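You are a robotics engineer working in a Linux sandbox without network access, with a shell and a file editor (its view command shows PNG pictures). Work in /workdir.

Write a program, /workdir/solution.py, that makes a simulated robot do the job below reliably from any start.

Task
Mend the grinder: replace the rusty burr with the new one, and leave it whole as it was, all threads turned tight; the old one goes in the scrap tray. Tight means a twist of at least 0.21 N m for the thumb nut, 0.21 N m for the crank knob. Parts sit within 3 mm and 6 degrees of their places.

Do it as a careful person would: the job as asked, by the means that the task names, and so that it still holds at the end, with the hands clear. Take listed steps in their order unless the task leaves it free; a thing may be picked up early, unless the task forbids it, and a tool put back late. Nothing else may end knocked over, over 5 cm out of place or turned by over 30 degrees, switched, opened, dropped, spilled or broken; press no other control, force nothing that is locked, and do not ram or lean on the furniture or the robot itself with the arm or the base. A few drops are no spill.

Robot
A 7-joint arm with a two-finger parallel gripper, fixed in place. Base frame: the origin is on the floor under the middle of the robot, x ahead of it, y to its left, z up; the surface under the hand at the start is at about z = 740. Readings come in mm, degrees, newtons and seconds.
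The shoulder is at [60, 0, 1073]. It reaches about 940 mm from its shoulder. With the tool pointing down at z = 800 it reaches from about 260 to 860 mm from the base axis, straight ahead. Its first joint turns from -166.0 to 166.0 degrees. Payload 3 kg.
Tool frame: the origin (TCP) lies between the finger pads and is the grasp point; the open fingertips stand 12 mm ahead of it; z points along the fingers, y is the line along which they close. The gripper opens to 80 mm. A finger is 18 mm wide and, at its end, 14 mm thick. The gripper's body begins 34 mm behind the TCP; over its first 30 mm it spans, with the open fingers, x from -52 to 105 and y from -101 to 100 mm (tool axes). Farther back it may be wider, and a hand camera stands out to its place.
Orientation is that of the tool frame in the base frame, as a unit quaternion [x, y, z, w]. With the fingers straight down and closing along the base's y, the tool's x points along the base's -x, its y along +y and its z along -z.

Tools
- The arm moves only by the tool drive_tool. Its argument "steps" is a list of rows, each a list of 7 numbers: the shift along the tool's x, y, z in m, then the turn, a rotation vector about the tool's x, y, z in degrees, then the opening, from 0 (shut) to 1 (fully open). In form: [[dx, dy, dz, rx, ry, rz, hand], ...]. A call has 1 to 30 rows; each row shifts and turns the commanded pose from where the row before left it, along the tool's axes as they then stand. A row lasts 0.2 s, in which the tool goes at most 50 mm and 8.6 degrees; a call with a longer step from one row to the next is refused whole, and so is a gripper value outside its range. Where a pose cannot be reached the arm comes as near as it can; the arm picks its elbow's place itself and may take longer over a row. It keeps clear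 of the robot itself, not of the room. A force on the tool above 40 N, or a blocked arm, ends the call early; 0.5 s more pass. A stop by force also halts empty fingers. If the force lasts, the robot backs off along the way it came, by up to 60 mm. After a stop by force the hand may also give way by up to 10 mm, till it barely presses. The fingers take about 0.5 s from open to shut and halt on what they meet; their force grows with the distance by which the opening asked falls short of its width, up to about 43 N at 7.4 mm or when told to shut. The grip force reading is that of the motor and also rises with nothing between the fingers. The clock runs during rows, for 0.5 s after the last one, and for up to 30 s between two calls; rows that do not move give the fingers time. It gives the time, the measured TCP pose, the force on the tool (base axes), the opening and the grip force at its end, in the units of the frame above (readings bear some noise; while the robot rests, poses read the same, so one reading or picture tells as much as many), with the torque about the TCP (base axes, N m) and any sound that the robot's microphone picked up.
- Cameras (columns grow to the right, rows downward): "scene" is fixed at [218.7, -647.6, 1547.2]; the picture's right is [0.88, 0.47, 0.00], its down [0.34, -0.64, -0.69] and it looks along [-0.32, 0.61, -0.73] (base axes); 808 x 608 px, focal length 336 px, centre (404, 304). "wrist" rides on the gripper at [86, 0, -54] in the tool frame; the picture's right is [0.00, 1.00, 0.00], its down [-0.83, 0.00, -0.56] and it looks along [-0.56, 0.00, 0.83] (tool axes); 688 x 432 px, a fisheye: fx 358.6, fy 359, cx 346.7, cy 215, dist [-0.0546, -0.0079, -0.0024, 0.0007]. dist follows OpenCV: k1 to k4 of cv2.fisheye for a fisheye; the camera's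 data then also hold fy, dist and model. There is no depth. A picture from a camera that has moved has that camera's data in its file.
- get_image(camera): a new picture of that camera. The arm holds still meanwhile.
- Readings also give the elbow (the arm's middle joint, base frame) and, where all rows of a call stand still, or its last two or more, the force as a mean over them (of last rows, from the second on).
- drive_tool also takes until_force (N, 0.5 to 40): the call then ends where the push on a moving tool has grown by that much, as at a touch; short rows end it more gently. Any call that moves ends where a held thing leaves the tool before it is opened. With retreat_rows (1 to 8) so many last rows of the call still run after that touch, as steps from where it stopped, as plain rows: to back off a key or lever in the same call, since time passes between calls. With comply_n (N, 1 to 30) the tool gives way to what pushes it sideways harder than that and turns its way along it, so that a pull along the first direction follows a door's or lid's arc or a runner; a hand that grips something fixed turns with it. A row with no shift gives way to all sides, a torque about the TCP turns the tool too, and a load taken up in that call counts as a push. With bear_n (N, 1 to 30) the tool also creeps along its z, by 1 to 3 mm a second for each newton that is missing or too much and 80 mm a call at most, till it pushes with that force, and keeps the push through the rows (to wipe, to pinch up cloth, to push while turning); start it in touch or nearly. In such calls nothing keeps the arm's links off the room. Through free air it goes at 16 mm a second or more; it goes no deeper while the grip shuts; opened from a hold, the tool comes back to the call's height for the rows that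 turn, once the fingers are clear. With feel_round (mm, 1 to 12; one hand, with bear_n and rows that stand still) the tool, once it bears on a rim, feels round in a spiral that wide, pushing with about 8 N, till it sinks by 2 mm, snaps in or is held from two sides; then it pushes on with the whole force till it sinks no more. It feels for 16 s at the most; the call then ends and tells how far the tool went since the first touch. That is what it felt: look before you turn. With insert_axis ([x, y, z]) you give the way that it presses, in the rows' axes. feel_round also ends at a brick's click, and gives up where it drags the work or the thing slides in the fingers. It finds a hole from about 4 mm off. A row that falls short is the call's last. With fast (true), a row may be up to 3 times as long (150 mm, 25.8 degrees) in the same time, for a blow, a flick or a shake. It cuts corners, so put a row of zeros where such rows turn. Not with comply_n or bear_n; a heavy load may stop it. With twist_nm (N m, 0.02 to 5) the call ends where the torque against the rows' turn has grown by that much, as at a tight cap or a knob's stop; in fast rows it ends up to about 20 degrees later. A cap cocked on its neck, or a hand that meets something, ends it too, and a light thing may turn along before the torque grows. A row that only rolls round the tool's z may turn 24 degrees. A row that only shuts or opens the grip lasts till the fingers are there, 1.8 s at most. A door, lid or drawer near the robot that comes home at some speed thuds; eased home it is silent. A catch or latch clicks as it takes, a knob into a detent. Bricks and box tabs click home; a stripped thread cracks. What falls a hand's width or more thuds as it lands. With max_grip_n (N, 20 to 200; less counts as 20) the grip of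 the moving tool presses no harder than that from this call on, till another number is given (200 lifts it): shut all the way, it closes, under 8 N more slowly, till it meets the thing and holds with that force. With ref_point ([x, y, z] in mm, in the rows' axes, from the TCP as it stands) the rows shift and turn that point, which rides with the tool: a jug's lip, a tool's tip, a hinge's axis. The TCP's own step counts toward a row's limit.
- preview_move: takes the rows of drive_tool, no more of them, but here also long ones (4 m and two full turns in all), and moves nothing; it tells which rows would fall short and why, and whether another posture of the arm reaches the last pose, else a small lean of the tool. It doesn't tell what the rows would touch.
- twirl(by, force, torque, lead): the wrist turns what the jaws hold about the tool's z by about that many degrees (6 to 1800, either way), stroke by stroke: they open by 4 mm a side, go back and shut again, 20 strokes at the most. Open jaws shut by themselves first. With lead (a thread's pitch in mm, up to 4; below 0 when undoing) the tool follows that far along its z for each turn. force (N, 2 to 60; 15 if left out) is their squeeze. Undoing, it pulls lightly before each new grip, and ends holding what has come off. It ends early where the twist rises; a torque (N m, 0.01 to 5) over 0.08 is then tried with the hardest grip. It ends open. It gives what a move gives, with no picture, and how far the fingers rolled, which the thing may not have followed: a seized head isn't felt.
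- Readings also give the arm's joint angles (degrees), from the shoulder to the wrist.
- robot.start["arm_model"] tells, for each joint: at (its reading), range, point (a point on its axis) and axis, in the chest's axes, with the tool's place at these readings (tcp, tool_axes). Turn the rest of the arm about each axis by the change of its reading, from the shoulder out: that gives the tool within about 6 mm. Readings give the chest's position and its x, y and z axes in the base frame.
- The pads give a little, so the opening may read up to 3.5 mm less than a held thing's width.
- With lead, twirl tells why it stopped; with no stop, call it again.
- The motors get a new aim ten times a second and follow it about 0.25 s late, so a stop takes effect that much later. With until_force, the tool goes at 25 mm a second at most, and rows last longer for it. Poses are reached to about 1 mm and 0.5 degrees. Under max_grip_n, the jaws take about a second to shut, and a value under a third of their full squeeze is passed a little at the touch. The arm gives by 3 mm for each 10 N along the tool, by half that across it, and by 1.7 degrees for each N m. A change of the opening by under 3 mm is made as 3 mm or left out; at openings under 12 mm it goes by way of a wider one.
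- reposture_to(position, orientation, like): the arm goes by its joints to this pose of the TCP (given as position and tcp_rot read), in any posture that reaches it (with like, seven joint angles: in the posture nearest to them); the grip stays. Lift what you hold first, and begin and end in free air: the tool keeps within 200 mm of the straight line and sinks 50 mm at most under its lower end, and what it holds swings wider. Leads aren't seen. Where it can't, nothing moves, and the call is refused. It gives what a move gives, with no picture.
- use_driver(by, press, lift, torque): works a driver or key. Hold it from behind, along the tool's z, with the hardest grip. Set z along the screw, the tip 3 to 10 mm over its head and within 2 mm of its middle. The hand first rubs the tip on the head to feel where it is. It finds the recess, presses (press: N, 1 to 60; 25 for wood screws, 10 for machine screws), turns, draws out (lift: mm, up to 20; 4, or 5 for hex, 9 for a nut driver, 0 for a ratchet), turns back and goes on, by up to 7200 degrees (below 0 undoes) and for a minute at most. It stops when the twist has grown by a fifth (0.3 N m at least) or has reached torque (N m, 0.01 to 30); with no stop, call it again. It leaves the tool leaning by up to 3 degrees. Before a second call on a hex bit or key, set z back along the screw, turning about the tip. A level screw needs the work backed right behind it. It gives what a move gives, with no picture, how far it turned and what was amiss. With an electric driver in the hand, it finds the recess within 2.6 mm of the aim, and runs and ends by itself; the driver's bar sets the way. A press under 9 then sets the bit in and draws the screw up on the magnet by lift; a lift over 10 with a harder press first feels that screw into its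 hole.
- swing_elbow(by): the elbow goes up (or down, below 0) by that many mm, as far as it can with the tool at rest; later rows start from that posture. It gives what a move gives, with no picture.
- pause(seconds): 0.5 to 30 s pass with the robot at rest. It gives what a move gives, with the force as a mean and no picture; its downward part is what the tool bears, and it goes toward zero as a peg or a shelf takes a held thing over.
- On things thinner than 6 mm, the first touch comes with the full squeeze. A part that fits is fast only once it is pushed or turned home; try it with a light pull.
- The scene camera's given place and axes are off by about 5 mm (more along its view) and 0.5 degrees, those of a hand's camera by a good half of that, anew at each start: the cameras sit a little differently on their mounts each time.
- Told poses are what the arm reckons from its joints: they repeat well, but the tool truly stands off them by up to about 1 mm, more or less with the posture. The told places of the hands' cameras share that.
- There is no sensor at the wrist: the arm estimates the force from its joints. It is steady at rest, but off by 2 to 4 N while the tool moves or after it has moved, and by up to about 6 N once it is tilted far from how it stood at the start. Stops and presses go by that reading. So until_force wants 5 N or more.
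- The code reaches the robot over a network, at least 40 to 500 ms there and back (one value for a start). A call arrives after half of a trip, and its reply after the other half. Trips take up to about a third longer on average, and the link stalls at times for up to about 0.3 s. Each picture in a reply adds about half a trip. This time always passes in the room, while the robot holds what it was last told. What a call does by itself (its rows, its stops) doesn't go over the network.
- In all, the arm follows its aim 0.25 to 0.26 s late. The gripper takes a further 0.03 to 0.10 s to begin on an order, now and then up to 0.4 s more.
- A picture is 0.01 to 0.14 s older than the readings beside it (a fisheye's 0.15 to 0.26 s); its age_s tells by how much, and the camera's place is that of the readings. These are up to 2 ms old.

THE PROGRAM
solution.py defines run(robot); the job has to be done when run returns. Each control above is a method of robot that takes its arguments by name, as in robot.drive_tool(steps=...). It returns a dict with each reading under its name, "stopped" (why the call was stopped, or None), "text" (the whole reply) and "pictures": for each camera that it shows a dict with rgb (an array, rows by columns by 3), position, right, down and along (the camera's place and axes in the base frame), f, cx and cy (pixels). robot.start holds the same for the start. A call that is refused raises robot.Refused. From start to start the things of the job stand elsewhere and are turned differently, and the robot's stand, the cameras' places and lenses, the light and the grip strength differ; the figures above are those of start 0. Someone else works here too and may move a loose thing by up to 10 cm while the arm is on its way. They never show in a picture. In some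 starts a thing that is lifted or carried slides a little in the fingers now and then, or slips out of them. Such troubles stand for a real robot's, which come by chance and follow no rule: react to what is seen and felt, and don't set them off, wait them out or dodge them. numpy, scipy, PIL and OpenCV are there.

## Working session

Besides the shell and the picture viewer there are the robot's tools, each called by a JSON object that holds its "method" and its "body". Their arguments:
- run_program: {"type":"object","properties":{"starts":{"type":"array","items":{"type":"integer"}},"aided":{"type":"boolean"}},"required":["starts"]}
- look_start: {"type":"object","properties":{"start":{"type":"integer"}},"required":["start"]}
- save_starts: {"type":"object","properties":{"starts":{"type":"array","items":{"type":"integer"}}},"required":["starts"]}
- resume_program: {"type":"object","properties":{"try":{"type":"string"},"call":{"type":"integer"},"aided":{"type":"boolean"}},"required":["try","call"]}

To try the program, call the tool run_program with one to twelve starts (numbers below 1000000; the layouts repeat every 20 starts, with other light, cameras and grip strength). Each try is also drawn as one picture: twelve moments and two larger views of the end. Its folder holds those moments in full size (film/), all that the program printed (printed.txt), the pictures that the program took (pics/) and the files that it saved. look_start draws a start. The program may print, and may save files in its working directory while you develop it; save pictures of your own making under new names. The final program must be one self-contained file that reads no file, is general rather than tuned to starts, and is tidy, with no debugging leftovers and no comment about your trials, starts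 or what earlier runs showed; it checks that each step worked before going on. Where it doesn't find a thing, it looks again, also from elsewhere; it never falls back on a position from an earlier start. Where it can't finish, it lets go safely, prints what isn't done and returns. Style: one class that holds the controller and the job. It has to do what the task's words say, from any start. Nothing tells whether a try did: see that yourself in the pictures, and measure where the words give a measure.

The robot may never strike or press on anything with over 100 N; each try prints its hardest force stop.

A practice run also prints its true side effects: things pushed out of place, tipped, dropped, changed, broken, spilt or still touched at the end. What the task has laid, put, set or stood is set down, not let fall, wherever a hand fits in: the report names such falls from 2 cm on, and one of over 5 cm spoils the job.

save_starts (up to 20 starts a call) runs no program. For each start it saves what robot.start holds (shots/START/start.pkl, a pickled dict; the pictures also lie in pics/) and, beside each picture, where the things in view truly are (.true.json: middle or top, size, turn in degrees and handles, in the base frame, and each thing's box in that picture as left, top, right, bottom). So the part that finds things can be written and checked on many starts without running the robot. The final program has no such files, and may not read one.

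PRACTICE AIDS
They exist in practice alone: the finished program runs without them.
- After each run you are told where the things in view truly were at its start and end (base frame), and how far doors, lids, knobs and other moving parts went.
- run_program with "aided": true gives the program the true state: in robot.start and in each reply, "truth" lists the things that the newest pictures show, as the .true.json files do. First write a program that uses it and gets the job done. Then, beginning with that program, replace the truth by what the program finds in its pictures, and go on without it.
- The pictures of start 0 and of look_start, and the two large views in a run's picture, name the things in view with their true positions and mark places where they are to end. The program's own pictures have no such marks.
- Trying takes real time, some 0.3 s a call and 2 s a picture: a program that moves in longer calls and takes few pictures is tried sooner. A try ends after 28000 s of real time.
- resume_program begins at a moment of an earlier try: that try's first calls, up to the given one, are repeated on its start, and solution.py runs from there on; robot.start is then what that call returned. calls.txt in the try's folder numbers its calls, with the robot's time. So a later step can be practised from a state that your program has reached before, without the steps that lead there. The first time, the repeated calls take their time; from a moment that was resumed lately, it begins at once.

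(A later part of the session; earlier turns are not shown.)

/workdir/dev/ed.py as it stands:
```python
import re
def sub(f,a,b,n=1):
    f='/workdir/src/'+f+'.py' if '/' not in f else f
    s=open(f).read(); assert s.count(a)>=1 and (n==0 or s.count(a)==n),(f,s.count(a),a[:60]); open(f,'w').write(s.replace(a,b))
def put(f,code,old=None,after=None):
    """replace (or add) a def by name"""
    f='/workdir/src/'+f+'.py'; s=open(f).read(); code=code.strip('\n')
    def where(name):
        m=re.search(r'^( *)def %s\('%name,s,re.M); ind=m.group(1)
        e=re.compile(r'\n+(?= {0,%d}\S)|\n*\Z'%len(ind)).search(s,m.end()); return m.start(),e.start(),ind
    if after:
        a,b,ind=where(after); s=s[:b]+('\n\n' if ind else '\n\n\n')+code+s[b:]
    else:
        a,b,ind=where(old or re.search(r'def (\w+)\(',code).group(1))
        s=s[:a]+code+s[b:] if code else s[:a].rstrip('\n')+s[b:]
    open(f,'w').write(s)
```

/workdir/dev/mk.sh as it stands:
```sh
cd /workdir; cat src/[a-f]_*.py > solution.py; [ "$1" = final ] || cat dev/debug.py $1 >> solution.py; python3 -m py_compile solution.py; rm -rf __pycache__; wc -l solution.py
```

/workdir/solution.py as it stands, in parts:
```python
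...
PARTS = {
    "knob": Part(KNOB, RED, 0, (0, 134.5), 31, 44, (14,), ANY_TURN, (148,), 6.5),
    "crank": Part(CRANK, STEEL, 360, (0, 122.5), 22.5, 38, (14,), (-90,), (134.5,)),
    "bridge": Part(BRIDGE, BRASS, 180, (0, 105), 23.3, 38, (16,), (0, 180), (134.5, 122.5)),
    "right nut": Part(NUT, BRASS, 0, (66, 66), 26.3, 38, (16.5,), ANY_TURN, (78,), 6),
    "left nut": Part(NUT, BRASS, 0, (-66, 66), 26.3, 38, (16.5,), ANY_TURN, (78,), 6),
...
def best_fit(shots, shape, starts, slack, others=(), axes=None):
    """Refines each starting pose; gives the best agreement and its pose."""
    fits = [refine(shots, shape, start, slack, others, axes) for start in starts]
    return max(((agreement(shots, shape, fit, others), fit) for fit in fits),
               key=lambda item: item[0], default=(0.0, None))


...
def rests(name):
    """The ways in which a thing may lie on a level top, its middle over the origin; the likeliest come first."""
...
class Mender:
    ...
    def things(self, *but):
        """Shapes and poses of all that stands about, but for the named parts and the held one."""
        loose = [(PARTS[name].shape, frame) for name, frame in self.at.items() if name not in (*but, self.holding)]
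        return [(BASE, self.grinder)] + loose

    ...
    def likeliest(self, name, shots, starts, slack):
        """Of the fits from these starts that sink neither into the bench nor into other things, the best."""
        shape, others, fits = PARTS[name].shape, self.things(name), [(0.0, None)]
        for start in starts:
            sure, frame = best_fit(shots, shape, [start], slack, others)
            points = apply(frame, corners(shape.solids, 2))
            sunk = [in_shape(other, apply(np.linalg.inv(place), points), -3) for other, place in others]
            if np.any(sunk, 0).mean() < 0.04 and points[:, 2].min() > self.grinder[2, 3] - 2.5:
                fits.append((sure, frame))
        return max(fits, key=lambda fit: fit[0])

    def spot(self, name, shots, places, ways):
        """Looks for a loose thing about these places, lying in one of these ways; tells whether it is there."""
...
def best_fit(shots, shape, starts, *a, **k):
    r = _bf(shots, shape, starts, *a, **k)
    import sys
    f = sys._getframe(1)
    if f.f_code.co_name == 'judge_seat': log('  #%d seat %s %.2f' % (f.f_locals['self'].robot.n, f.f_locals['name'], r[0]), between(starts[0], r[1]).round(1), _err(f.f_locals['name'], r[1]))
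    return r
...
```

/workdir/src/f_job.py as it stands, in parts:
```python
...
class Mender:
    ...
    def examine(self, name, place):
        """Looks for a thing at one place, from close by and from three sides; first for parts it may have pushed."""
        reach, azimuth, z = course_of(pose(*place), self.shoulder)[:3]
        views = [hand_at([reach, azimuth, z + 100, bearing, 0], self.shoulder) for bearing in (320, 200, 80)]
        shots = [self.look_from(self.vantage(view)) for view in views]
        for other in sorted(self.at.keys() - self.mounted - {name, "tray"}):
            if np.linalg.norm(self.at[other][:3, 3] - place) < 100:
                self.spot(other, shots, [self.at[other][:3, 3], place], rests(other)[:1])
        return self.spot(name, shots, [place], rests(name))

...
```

```bash
cd /workdir && cat > /tmp/p.py <<'E'
exec(open('dev/ed.py').read())
F='f_job'
sub(F,'''            if np.linalg.norm(self.at[other][:3, 3] - place) < 100:
                self.spot(other, shots, [self.at[other][:3, 3], place], rests(other)[:1])
''','''            was, standing = self.at[other][:3, 3], rests(other)[:1]
            if np.linalg.norm(was - place) < 100 and not self.spot(other, shots, [was], standing):
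                self.spot(other, shots, [place], standing)
''')
sub(F,'''that sink neither into the bench nor into other things, the best."""
        shape, others, fits = PARTS[name].shape, self.things(name), [(0.0, None)]
        for start in starts:
            sure, frame = best_fit(shots, shape, [start], slack, others)''','''that sink neither into the bench nor into the grinder, the best."""
        shape, fixed, fits = PARTS[name].shape, self.things(name, *self.at.keys() - self.mounted), [(0.0, None)]
        for start in starts:
            sure, frame = best_fit(shots, shape, [start], slack, self.things(name))''')
sub(F,'''-3) for other, place in others]''','''-3) for other, place in fixed]''')
E
python3 /tmp/p.py; python3 /tmp/q.py | head -8; sh dev/mk.sh final; awk 'length>120' solution.py; cp -r src dev/bak/src_042; sh dev/mk.sh
```

```text
[1034, 1036, 1038, 1041, 1043, 1045, 1048, 1051, 1053]
[ 140.8 -140.1    0.     0.     0.   -16.6]
False [ 190.1 -119.5    0.     0.     0.   -56.8] [ 45.  -30.1 164.9  -0.1   0.1   0.1]
[[300.0, 155.0], [170.0, -80.0], [175.0, 170.0]]
[[305.0, -335.0], [175.0, -70.0], [320.0, 155.0]]
[[170.0, -80.0], [280.0, 165.0], [60.0, -35.0]]
[[170.0, -80.0], [5.0, 185.0], [630.0, -280.0]]
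True [177.1 -68.2  21.9 104.  -43.2 -10.8]
1488 solution.py
1567 solution.py
```

{"method": "run_program", "body": {"starts": [80,82,86,87,88,90,91,92,93,95,97,98]}}

```text
start 80: the program ran to its end; ended at 1568 s after 625 calls; force stops 0; side effects: none; picture: runs/042_start80/film.png
truly, at the start (base frame, mm): new burr middle [660.0, 313.0, 755.0], turned -158.0 degrees; ring burr middle [550.0, 409.0, 787.0], turned -45.0 degrees; grinder hopper middle [550.0, 409.0, 822.0], turned -45.0 degrees; bearing bridge middle [550.0, 409.0, 854.0], turned -45.0 degrees; grinder crank middle [578.0, 437.0, 890.0], turned -45.0 degrees; thumb nut middle [503.0, 455.0, 814.0], turned -45.0 degrees; thumb nut middle [597.0, 362.0, 814.0], turned -45.0 degrees; crank knob middle [550.0, 409.0, 884.0], turned -45.0 degrees; scrap tray top [424.0, 678.0, 744.0], turned -153.0 degrees
truly, at the end (base frame, mm): new burr middle [550.0, 409.0, 793.0], turned 136.0 degrees; ring burr middle [551.0, 409.0, 787.0], turned -44.0 degrees; grinder hopper middle [550.0, 409.0, 822.0], turned -45.0 degrees; bearing bridge middle [550.0, 409.0, 854.0], turned -47.0 degrees; grinder crank middle [579.0, 436.0, 890.0], turned -47.0 degrees; thumb nut middle [503.0, 455.0, 814.0], turned -168.0 degrees; thumb nut middle [597.0, 362.0, 814.0], turned 10.0 degrees; crank knob middle [550.0, 409.0, 884.0], turned 163.0 degrees; rusty burr middle [425.0, 680.0, 759.0], turned 80.0 degrees; scrap tray top [424.0, 678.0, 744.0], turned -153.0 degrees; leaflet middle [829.0, 509.0, 873.0], turned -51.0 degrees; scrap tray middle [424.0, 678.0, 752.0], turned -63.0 degrees
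Trouble: the knob does not come to rest at the right height.
Trouble: the rusty burr is not where it was.
The grinder is mended.

start 82: the program ran to its end; ended at 1629 s after 597 calls; force stops 0; side effects: none; picture: runs/042_start82/film.png
truly, at the start (base frame, mm): new burr middle [521.0, 293.0, 755.0], turned -129.0 degrees; ring burr middle [515.0, 444.0, 787.0], turned -45.0 degrees; grinder hopper middle [515.0, 444.0, 822.0], turned -45.0 degrees; bearing bridge middle [515.0, 444.0, 854.0], turned -45.0 degrees; grinder crank middle [543.0, 472.0, 890.0], turned -45.0 degrees; thumb nut middle [468.0, 491.0, 814.0], turned -45.0 degrees; thumb nut middle [561.0, 398.0, 814.0], turned -45.0 degrees; crank knob middle [515.0, 444.0, 884.0], turned -45.0 degrees; rusty burr middle [515.0, 444.0, 793.0], turned -45.0 degrees; scrap tray top [349.0, 577.0, 744.0], turned -152.0 degrees
truly, at the end (base frame, mm): new burr middle [515.0, 444.0, 793.0], turned 135.0 degrees; ring burr middle [515.0, 444.0, 787.0], turned -45.0 degrees; grinder hopper middle [516.0, 444.0, 823.0], turned -45.0 degrees; bearing bridge middle [515.0, 444.0, 854.0], turned -46.0 degrees; grinder crank middle [544.0, 471.0, 890.0], turned -48.0 degrees; thumb nut middle [468.0, 491.0, 814.0], turned -5.0 degrees; thumb nut middle [561.0, 398.0, 814.0], turned 110.0 degrees; crank knob middle [515.0, 444.0, 884.0], turned 140.0 degrees; rusty burr middle [350.0, 579.0, 759.0], turned -57.0 degrees; scrap tray top [349.0, 578.0, 744.0], turned -152.0 degrees; leaflet middle [723.0, 571.0, 873.0], turned -51.0 degrees; scrap tray middle [349.0, 578.0, 752.0], turned -62.0 degrees
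Trouble: the left nut is not where it was.
The grinder is mended.

start 86: the program ran to its end; ended at 1585 s after 618 calls; force stops 0; side effects: none; picture: runs/042_start86/film.png
truly, at the start (base frame, mm): new burr middle [715.0, 515.0, 755.0], turned -6.0 degrees; ring burr middle [585.0, 444.0, 787.0], turned -45.0 degrees; grinder hopper middle [585.0, 444.0, 822.0], turned -45.0 degrees; bearing bridge middle [585.0, 444.0, 854.0], turned -45.0 degrees; grinder crank middle [613.0, 472.0, 890.0], turned -45.0 degrees; thumb nut middle [539.0, 491.0, 814.0], turned -45.0 degrees; thumb nut middle [632.0, 398.0, 814.0], turned -45.0 degrees; crank knob middle [585.0, 444.0, 884.0], turned -45.0 degrees; scrap tray top [332.0, 605.0, 744.0], turned -144.0 degrees
truly, at the end (base frame, mm): new burr middle [586.0, 444.0, 793.0], turned -134.0 degrees; ring burr middle [586.0, 444.0, 787.0], turned -41.0 degrees; grinder hopper middle [585.0, 444.0, 822.0], turned -45.0 degrees; bearing bridge middle [586.0, 444.0, 854.0], turned 134.0 degrees; grinder crank middle [614.0, 471.0, 890.0], turned -47.0 degrees; thumb nut middle [539.0, 491.0, 814.0], turned -143.0 degrees; thumb nut middle [632.0, 398.0, 814.0], turned 123.0 degrees; crank knob middle [585.0, 444.0, 884.0], turned 163.0 degrees; rusty burr middle [332.0, 606.0, 759.0], turned 95.0 degrees; scrap tray top [333.0, 605.0, 744.0], turned -144.0 degrees; leaflet middle [733.0, 749.0, 873.0], turned -43.0 degrees; scrap tray middle [333.0, 605.0, 752.0], turned -54.0 degrees
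Trouble: the new burr slipped out of the fingers.
The grinder is mended.

start 87: the program ran to its end; ended at 1362 s after 591 calls; force stops 0; side effects: none; picture: runs/042_start87/film.png
truly, at the start (base frame, mm): new burr middle [425.0, 260.0, 755.0], turned 108.0 degrees; ring burr middle [550.0, 409.0, 787.0], turned -45.0 degrees; grinder hopper middle [550.0, 409.0, 822.0], turned -45.0 degrees; bearing bridge middle [550.0, 409.0, 854.0], turned -45.0 degrees; grinder crank middle [578.0, 437.0, 890.0], turned -45.0 degrees; thumb nut middle [503.0, 455.0, 814.0], turned -45.0 degrees; thumb nut middle [597.0, 362.0, 814.0], turned -45.0 degrees; crank knob middle [550.0, 409.0, 884.0], turned -45.0 degrees; scrap tray top [304.0, 481.0, 744.0], turned -168.0 degrees; scrap tray middle [304.0, 481.0, 752.0], turned -78.0 degrees
truly, at the end (base frame, mm): new burr middle [550.0, 409.0, 793.0], turned 46.0 degrees; ring burr middle [550.0, 408.0, 787.0], turned -44.0 degrees; grinder hopper middle [550.0, 409.0, 822.0], turned -45.0 degrees; bearing bridge middle [551.0, 409.0, 854.0], turned -47.0 degrees; grinder crank middle [579.0, 436.0, 890.0], turned -47.0 degrees; thumb nut middle [503.0, 455.0, 814.0], turned -106.0 degrees; thumb nut middle [597.0, 362.0, 814.0], turned 141.0 degrees; crank knob middle [550.0, 409.0, 884.0], turned 137.0 degrees; rusty burr middle [303.0, 482.0, 759.0], turned -72.0 degrees; scrap tray top [304.0, 481.0, 744.0], turned -168.0 degrees; scrap tray middle [304.0, 481.0, 752.0], turned -78.0 degrees; leaflet middle [822.0, 624.0, 873.0], turned -45.0 degrees
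The grinder is mended.

start 88: the program ran to its end; ended at 1441 s after 597 calls; force stops 0; side effects: none; picture: runs/042_start88/film.png
truly, at the start (base frame, mm): new burr middle [730.0, 328.0, 755.0], turned -36.0 degrees; ring burr middle [550.0, 338.0, 787.0], turned -45.0 degrees; grinder hopper middle [550.0, 338.0, 822.0], turned -45.0 degrees; bearing bridge middle [550.0, 338.0, 854.0], turned -45.0 degrees; grinder crank middle [578.0, 366.0, 890.0], turned -45.0 degrees; thumb nut middle [503.0, 385.0, 814.0], turned -45.0 degrees; thumb nut middle [597.0, 291.0, 814.0], turned -45.0 degrees; crank knob middle [550.0, 338.0, 884.0], turned -45.0 degrees; scrap tray top [342.0, 481.0, 744.0], turned -109.0 degrees
truly, at the end (base frame, mm): new burr middle [550.0, 338.0, 793.0], turned -135.0 degrees; ring burr middle [551.0, 339.0, 787.0], turned -46.0 degrees; grinder hopper middle [550.0, 338.0, 823.0], turned -45.0 degrees; bearing bridge middle [550.0, 338.0, 854.0], turned -47.0 degrees; grinder crank middle [579.0, 365.0, 890.0], turned -47.0 degrees; thumb nut middle [503.0, 385.0, 814.0], turned 174.0 degrees; thumb nut middle [597.0, 291.0, 814.0], turned 103.0 degrees; crank knob middle [550.0, 338.0, 884.0], turned 142.0 degrees; rusty burr middle [344.0, 482.0, 759.0], turned -32.0 degrees; scrap tray top [342.0, 481.0, 744.0], turned -109.0 degrees; scrap tray middle [342.0, 481.0, 752.0], turned -19.0 degrees; leaflet middle [699.0, 664.0, 873.0], turned -49.0 degrees
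The grinder is mended.

start 90: the program ran to its end; ended at 2064 s after 791 calls; force stops 0; side effects: none; picture: runs/042_start90/film.png
truly, at the start (base frame, mm): new burr middle [681.0, 277.0, 755.0], turned -116.0 degrees; ring burr middle [515.0, 373.0, 787.0], turned -45.0 degrees; grinder hopper middle [515.0, 373.0, 822.0], turned -45.0 degrees; bearing bridge middle [515.0, 373.0, 854.0], turned -45.0 degrees; grinder crank middle [543.0, 401.0, 890.0], turned -45.0 degrees; thumb nut middle [468.0, 420.0, 814.0], turned -45.0 degrees; thumb nut middle [561.0, 327.0, 814.0], turned -45.0 degrees; crank knob middle [515.0, 373.0, 884.0], turned -45.0 degrees; scrap tray top [259.0, 545.0, 744.0], turned -134.0 degrees
truly, at the end (base frame, mm): new burr middle [515.0, 374.0, 793.0], turned -135.0 degrees; ring burr middle [515.0, 373.0, 787.0], turned -42.0 degrees; grinder hopper middle [515.0, 373.0, 822.0], turned -45.0 degrees; bearing bridge middle [515.0, 373.0, 854.0], turned -45.0 degrees; grinder crank middle [543.0, 401.0, 890.0], turned -47.0 degrees; thumb nut middle [468.0, 420.0, 814.0], turned -179.0 degrees; thumb nut middle [561.0, 327.0, 814.0], turned 140.0 degrees; crank knob middle [515.0, 373.0, 884.0], turned 135.0 degrees; rusty burr middle [257.0, 545.0, 759.0], turned -139.0 degrees; scrap tray top [259.0, 546.0, 744.0], turned -134.0 degrees; leaflet middle [720.0, 630.0, 873.0], turned -54.0 degrees; scrap tray middle [259.0, 546.0, 752.0], turned -44.0 degrees
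Trouble: the left nut slipped out of the fingers.
Trouble: the right nut does not sit right.
Trouble: the right nut does not sit right.
Trouble: the right nut does not sit right.
Trouble: the right nut does not sit right.
Trouble: the right nut does not sit right.
Trouble: the knob does not sit right.
Trouble: the knob does not sit right.
Trouble: the left nut does not sit right.
Trouble: the left nut does not sit right.
The grinder is mended.

start 91: the program ran to its end; ended at 1399 s after 576 calls; force stops 0; side effects: none; picture: runs/042_start91/film.png
truly, at the start (base frame, mm): new burr middle [792.0, 258.0, 755.0], turned 52.0 degrees; ring burr middle [515.0, 373.0, 787.0], turned -45.0 degrees; grinder hopper middle [515.0, 373.0, 822.0], turned -45.0 degrees; bearing bridge middle [515.0, 373.0, 854.0], turned -45.0 degrees; grinder crank middle [543.0, 401.0, 890.0], turned -45.0 degrees; thumb nut middle [468.0, 420.0, 814.0], turned -45.0 degrees; thumb nut middle [561.0, 327.0, 814.0], turned -45.0 degrees; crank knob middle [515.0, 373.0, 884.0], turned -45.0 degrees; scrap tray top [325.0, 569.0, 744.0], turned -169.0 degrees; scrap tray middle [325.0, 569.0, 752.0], turned -79.0 degrees
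truly, at the end (base frame, mm): new burr middle [515.0, 374.0, 793.0], turned 45.0 degrees; ring burr middle [515.0, 374.0, 787.0], turned -45.0 degrees; grinder hopper middle [515.0, 373.0, 822.0], turned -45.0 degrees; bearing bridge middle [515.0, 374.0, 854.0], turned -47.0 degrees; grinder crank middle [543.0, 400.0, 890.0], turned -47.0 degrees; thumb nut middle [468.0, 420.0, 814.0], turned -80.0 degrees; thumb nut middle [561.0, 327.0, 814.0], turned 140.0 degrees; crank knob middle [515.0, 373.0, 884.0], turned 140.0 degrees; rusty burr middle [325.0, 570.0, 759.0], turned -68.0 degrees; scrap tray top [325.0, 569.0, 744.0], turned -169.0 degrees; leaflet middle [669.0, 612.0, 873.0], turned -30.0 degrees; scrap tray middle [325.0, 569.0, 752.0], turned -79.0 degrees
The grinder is mended.

start 92: the program ran to its end; ended at 1483 s after 620 calls; force stops 0; side effects: none; picture: runs/042_start92/film.png
truly, at the start (base frame, mm): new burr middle [545.0, 488.0, 755.0], turned -118.0 degrees; ring burr middle [585.0, 303.0, 787.0], turned -45.0 degrees; grinder hopper middle [585.0, 303.0, 822.0], turned -45.0 degrees; bearing bridge middle [586.0, 303.0, 854.0], turned -45.0 degrees; grinder crank middle [613.0, 331.0, 890.0], turned -45.0 degrees; thumb nut middle [539.0, 349.0, 814.0], turned -45.0 degrees; thumb nut middle [632.0, 256.0, 814.0], turned -45.0 degrees; crank knob middle [585.0, 303.0, 884.0], turned -45.0 degrees; scrap tray top [342.0, 493.0, 744.0], turned -103.0 degrees; scrap tray middle [342.0, 493.0, 752.0], turned -13.0 degrees
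truly, at the end (base frame, mm): new burr middle [585.0, 303.0, 793.0], turned -135.0 degrees; ring burr middle [586.0, 303.0, 787.0], turned -46.0 degrees; grinder hopper middle [586.0, 303.0, 822.0], turned -45.0 degrees; bearing bridge middle [586.0, 303.0, 854.0], turned 133.0 degrees; grinder crank middle [614.0, 330.0, 890.0], turned -46.0 degrees; thumb nut middle [539.0, 349.0, 814.0], turned 90.0 degrees; thumb nut middle [632.0, 256.0, 814.0], turned 127.0 degrees; crank knob middle [585.0, 303.0, 884.0], turned 139.0 degrees; rusty burr middle [344.0, 492.0, 759.0], turned -91.0 degrees; scrap tray top [342.0, 493.0, 744.0], turned -103.0 degrees; leaflet middle [854.0, 482.0, 873.0], turned -54.0 degrees; scrap tray middle [342.0, 493.0, 752.0], turned -13.0 degrees
Trouble: the bridge slipped out of the fingers.
The grinder is mended.

start 93: the program ran to its end; ended at 1303 s after 431 calls; force stops 0; side effects: none; picture: runs/042_start93/film.png
truly, at the start (base frame, mm): new burr middle [230.0, 820.0, 755.0], turned 149.0 degrees; ring burr middle [200.0, 678.0, 787.0], turned 0.0 degrees; grinder hopper middle [200.0, 678.0, 822.0], turned 0.0 degrees; bearing bridge middle [200.0, 678.0, 854.0], turned 0.0 degrees; grinder crank middle [200.0, 718.0, 890.0], turned 0.0 degrees; thumb nut middle [134.0, 678.0, 814.0], turned 0.0 degrees; thumb nut middle [266.0, 678.0, 814.0], turned 0.0 degrees; crank knob middle [200.0, 678.0, 884.0], turned 0.0 degrees; rusty burr middle [200.0, 678.0, 793.0], turned 0.0 degrees; scrap tray top [-3.0, 724.0, 744.0], turned -51.0 degrees
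truly, at the end (base frame, mm): new burr middle [200.0, 678.0, 793.0], turned 90.0 degrees; ring burr middle [200.0, 678.0, 787.0], turned -3.0 degrees; grinder hopper middle [200.0, 679.0, 822.0], turned 0.0 degrees; bearing bridge middle [340.0, 539.0, 749.0], turned -16.0 degrees; grinder crank middle [79.0, 465.0, 768.0], turned 30.0 degrees; thumb nut middle [-111.0, 515.0, 753.0], turned -74.0 degrees; thumb nut middle [381.0, 638.0, 747.0], turned 13.0 degrees; crank knob middle [220.0, 519.0, 750.0], turned -7.0 degrees; rusty burr middle [439.0, 458.0, 755.0], turned 7.0 degrees; scrap tray top [-3.0, 724.0, 744.0], turned -51.0 degrees; scrap tray middle [-3.0, 724.0, 752.0], turned 39.0 degrees
Trouble: the crank slipped out of the fingers.
Trouble: the left nut slipped out of the fingers.
Trouble: the hand fell short of its goal.
Trouble: the hand fell short of its goal.
Trouble: the hand fell short of its goal.
Trouble: the hand fell short of its goal.
Trouble: the hand fell short of its goal.
Not done: put on the left nut, put on the right nut, tighten the right nut, tighten the left nut, tighten the right nut, put on the bridge, put on the crank, put on the knob, tighten the knob, scrap the rusty burr, look over.

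start 95: the program ran to its end; ended at 1535 s after 596 calls; force stops 0; side effects: none; picture: runs/042_start95/film.png
truly, at the start (base frame, mm): new burr middle [486.0, 157.0, 755.0], turned 170.0 degrees; ring burr middle [515.0, 373.0, 787.0], turned -45.0 degrees; grinder hopper middle [515.0, 373.0, 822.0], turned -45.0 degrees; bearing bridge middle [515.0, 373.0, 854.0], turned -45.0 degrees; grinder crank middle [543.0, 401.0, 890.0], turned -45.0 degrees; thumb nut middle [468.0, 420.0, 814.0], turned -45.0 degrees; thumb nut middle [561.0, 327.0, 814.0], turned -45.0 degrees; crank knob middle [515.0, 373.0, 884.0], turned -45.0 degrees; scrap tray top [270.0, 544.0, 744.0], turned -156.0 degrees; scrap tray middle [270.0, 544.0, 752.0], turned -66.0 degrees
truly, at the end (base frame, mm): new burr middle [515.0, 373.0, 793.0], turned 46.0 degrees; ring burr middle [515.0, 374.0, 787.0], turned -44.0 degrees; grinder hopper middle [515.0, 373.0, 822.0], turned -45.0 degrees; bearing bridge middle [515.0, 374.0, 854.0], turned -45.0 degrees; grinder crank middle [544.0, 400.0, 890.0], turned -48.0 degrees; thumb nut middle [468.0, 420.0, 814.0], turned -147.0 degrees; thumb nut middle [561.0, 327.0, 814.0], turned 160.0 degrees; crank knob middle [515.0, 373.0, 884.0], turned -102.0 degrees; rusty burr middle [270.0, 545.0, 759.0], turned -114.0 degrees; scrap tray top [270.0, 545.0, 744.0], turned -156.0 degrees; leaflet middle [813.0, 481.0, 873.0], turned -39.0 degrees; scrap tray middle [270.0, 545.0, 752.0], turned -66.0 degrees
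The grinder is mended.

start 97: the program ran to its end; ended at 1715 s after 646 calls; force stops 0; side effects: none; picture: runs/042_start97/film.png
truly, at the start (base frame, mm): new burr middle [450.0, -114.0, 755.0], turned -174.0 degrees; ring burr middle [578.0, -100.0, 787.0], turned -90.0 degrees; grinder hopper middle [578.0, -100.0, 822.0], turned -90.0 degrees; bearing bridge middle [578.0, -100.0, 854.0], turned -90.0 degrees; grinder crank middle [617.0, -100.0, 890.0], turned -90.0 degrees; thumb nut middle [578.0, -34.0, 814.0], turned -90.0 degrees; thumb nut middle [578.0, -166.0, 814.0], turned -90.0 degrees; crank knob middle [578.0, -100.0, 884.0], turned -90.0 degrees; scrap tray top [650.0, 90.0, 744.0], turned -141.0 degrees
truly, at the end (base frame, mm): new burr middle [578.0, -100.0, 793.0], turned -180.0 degrees; ring burr middle [578.0, -100.0, 787.0], turned -90.0 degrees; grinder hopper middle [579.0, -100.0, 823.0], turned -90.0 degrees; bearing bridge middle [578.0, -100.0, 854.0], turned 89.0 degrees; grinder crank middle [618.0, -102.0, 890.0], turned -93.0 degrees; thumb nut middle [578.0, -34.0, 814.0], turned 178.0 degrees; thumb nut middle [578.0, -166.0, 813.0], turned 57.0 degrees; crank knob middle [578.0, -100.0, 884.0], turned 92.0 degrees; rusty burr middle [651.0, 90.0, 759.0], turned -111.0 degrees; scrap tray top [650.0, 90.0, 744.0], turned -141.0 degrees; scrap tray middle [650.0, 90.0, 752.0], turned -51.0 degrees; leaflet middle [905.0, -70.0, 873.0], turned -85.0 degrees
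Trouble: the bridge slipped out of the fingers.
Trouble: the left nut slipped out of the fingers.
Trouble: the left nut slipped out of the fingers.
Trouble: the rusty burr slipped out of the fingers.
Trouble: the rusty burr is not where it was.
The grinder is mended.

start 98: the program ran to its end; ended at 1506 s after 628 calls; force stops 0; side effects: none; picture: runs/042_start98/film.png
truly, at the start (base frame, mm): new burr middle [542.0, 595.0, 755.0], turned -134.0 degrees; ring burr middle [621.0, 480.0, 787.0], turned -45.0 degrees; grinder hopper middle [621.0, 480.0, 822.0], turned -45.0 degrees; bearing bridge middle [621.0, 480.0, 854.0], turned -45.0 degrees; grinder crank middle [649.0, 507.0, 890.0], turned -45.0 degrees; thumb nut middle [574.0, 526.0, 814.0], turned -45.0 degrees; thumb nut middle [667.0, 433.0, 814.0], turned -45.0 degrees; crank knob middle [621.0, 480.0, 884.0], turned -45.0 degrees; scrap tray top [358.0, 573.0, 744.0], turned -136.0 degrees; scrap tray middle [358.0, 573.0, 752.0], turned -46.0 degrees
truly, at the end (base frame, mm): new burr middle [621.0, 480.0, 793.0], turned 135.0 degrees; ring burr middle [620.0, 480.0, 787.0], turned -41.0 degrees; grinder hopper middle [621.0, 480.0, 822.0], turned 135.0 degrees; bearing bridge middle [621.0, 480.0, 854.0], turned -47.0 degrees; grinder crank middle [650.0, 506.0, 890.0], turned -49.0 degrees; thumb nut middle [574.0, 526.0, 814.0], turned 136.0 degrees; thumb nut middle [667.0, 433.0, 814.0], turned 119.0 degrees; crank knob middle [621.0, 480.0, 884.0], turned 137.0 degrees; rusty burr middle [358.0, 576.0, 759.0], turned -102.0 degrees; scrap tray top [358.0, 573.0, 744.0], turned -136.0 degrees; leaflet middle [794.0, 713.0, 873.0], turned -45.0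 degrees; scrap tray middle [358.0, 573.0, 752.0], turned -46.0 degrees
Trouble: the hopper slipped out of the fingers.
The grinder is mended.
```

```bash
cd /workdir && ls && ls runs | tail -20 && wc -l src/* && grep -n '==\|!!\|STOPPED' runs/042_start93/log.txt | head -80
```

```text
dev
pics
runs
shots
solution.py
src
start0
034_start71
035_start73
036_start66
037_start75
038_start40
039_start40
040_start40
041_start40
042_start80
042_start82
042_start86
042_start87
042_start88
042_start90
042_start91
042_start92
042_start93
042_start95
042_start97
042_start98
   20 src/a_head.py
  162 src/b_geom.py
   71 src/c_parts.py
  260 src/d_vis.py
  128 src/e_arm.py
  847 src/f_job.py
 1488 total
1:== persist survey #0 t=0 cpu=0
5:== persist take_off knob #20 t=52 cpu=17
14:== persist take_off crank #46 t=156 cpu=17
18:  #55 STOPPED stopped in row 4: the held thing left the tool; the commanded pose is now the measured one [0.1, -0.6, -1.3] 0.0 [199.8, 678.2, 914.7]
20:!! Trouble: the crank slipped out of the fingers.
21:== recover crank #55 t=176 cpu=17
23:== hunt crank #66 t=210 cpu=60
26:== rescue crank #74 t=266 cpu=94
30:== persist take_off bridge #91 t=348 cpu=130
38:== persist take_off right nut #108 t=413 cpu=131
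47:== persist take_off left nut #149 t=538 cpu=132
62:== persist take_off hopper #206 t=711 cpu=133
70:== persist take_off ring #223 t=750 cpu=135
78:== persist take_off rusty burr #239 t=783 cpu=136
86:== persist put_on new burr #255 t=816 cpu=138
112:== persist put_on ring #299 t=911 cpu=142
125:== persist put_on hopper #319 t=950 cpu=143
138:== persist put_on left nut #339 t=990 cpu=147
143:  #350 STOPPED stopped in row 18: the held thing left the tool; the commanded pose is now the measured one [-0.4, -1.1, -0.1] 0.0 [125.5, 603.8, 867.7]
145:!! Trouble: the left nut slipped out of the fingers.
146:== recover left nut #350 t=1019 cpu=148
147:== hunt left nut #351 t=1020 cpu=148
149:== rescue left nut #359 t=1043 cpu=162
154:== rescue left nut #376 t=1110 cpu=172
155:!! Trouble: the hand fell short of its goal.
156:== recover left nut #377 t=1122 cpu=172
157:== hunt left nut #378 t=1123 cpu=172
160:== rescue left nut #389 t=1154 cpu=181
161:!! Trouble: the hand fell short of its goal.
162:== recover left nut #390 t=1166 cpu=181
163:== hunt left nut #391 t=1167 cpu=181
166:== rescue left nut #402 t=1198 cpu=191
167:!! Trouble: the hand fell short of its goal.
168:== recover left nut #403 t=1210 cpu=191
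169:== hunt left nut #404 t=1211 cpu=191
172:== rescue left nut #415 t=1242 cpu=200
173:!! Trouble: the hand fell short of its goal.
174:== recover left nut #416 t=1254 cpu=200
175:== hunt left nut #417 t=1255 cpu=200
178:== rescue left nut #428 t=1286 cpu=210
179:!! Trouble: the hand fell short of its goal.
180:!! Not done: put on the left nut, put on the right nut, tighten the right nut, tighten the left nut, tighten the right nut, put on the bridge, put on the crank, put on the knob, tighten the knob, scrap the rusty burr, look over.
```

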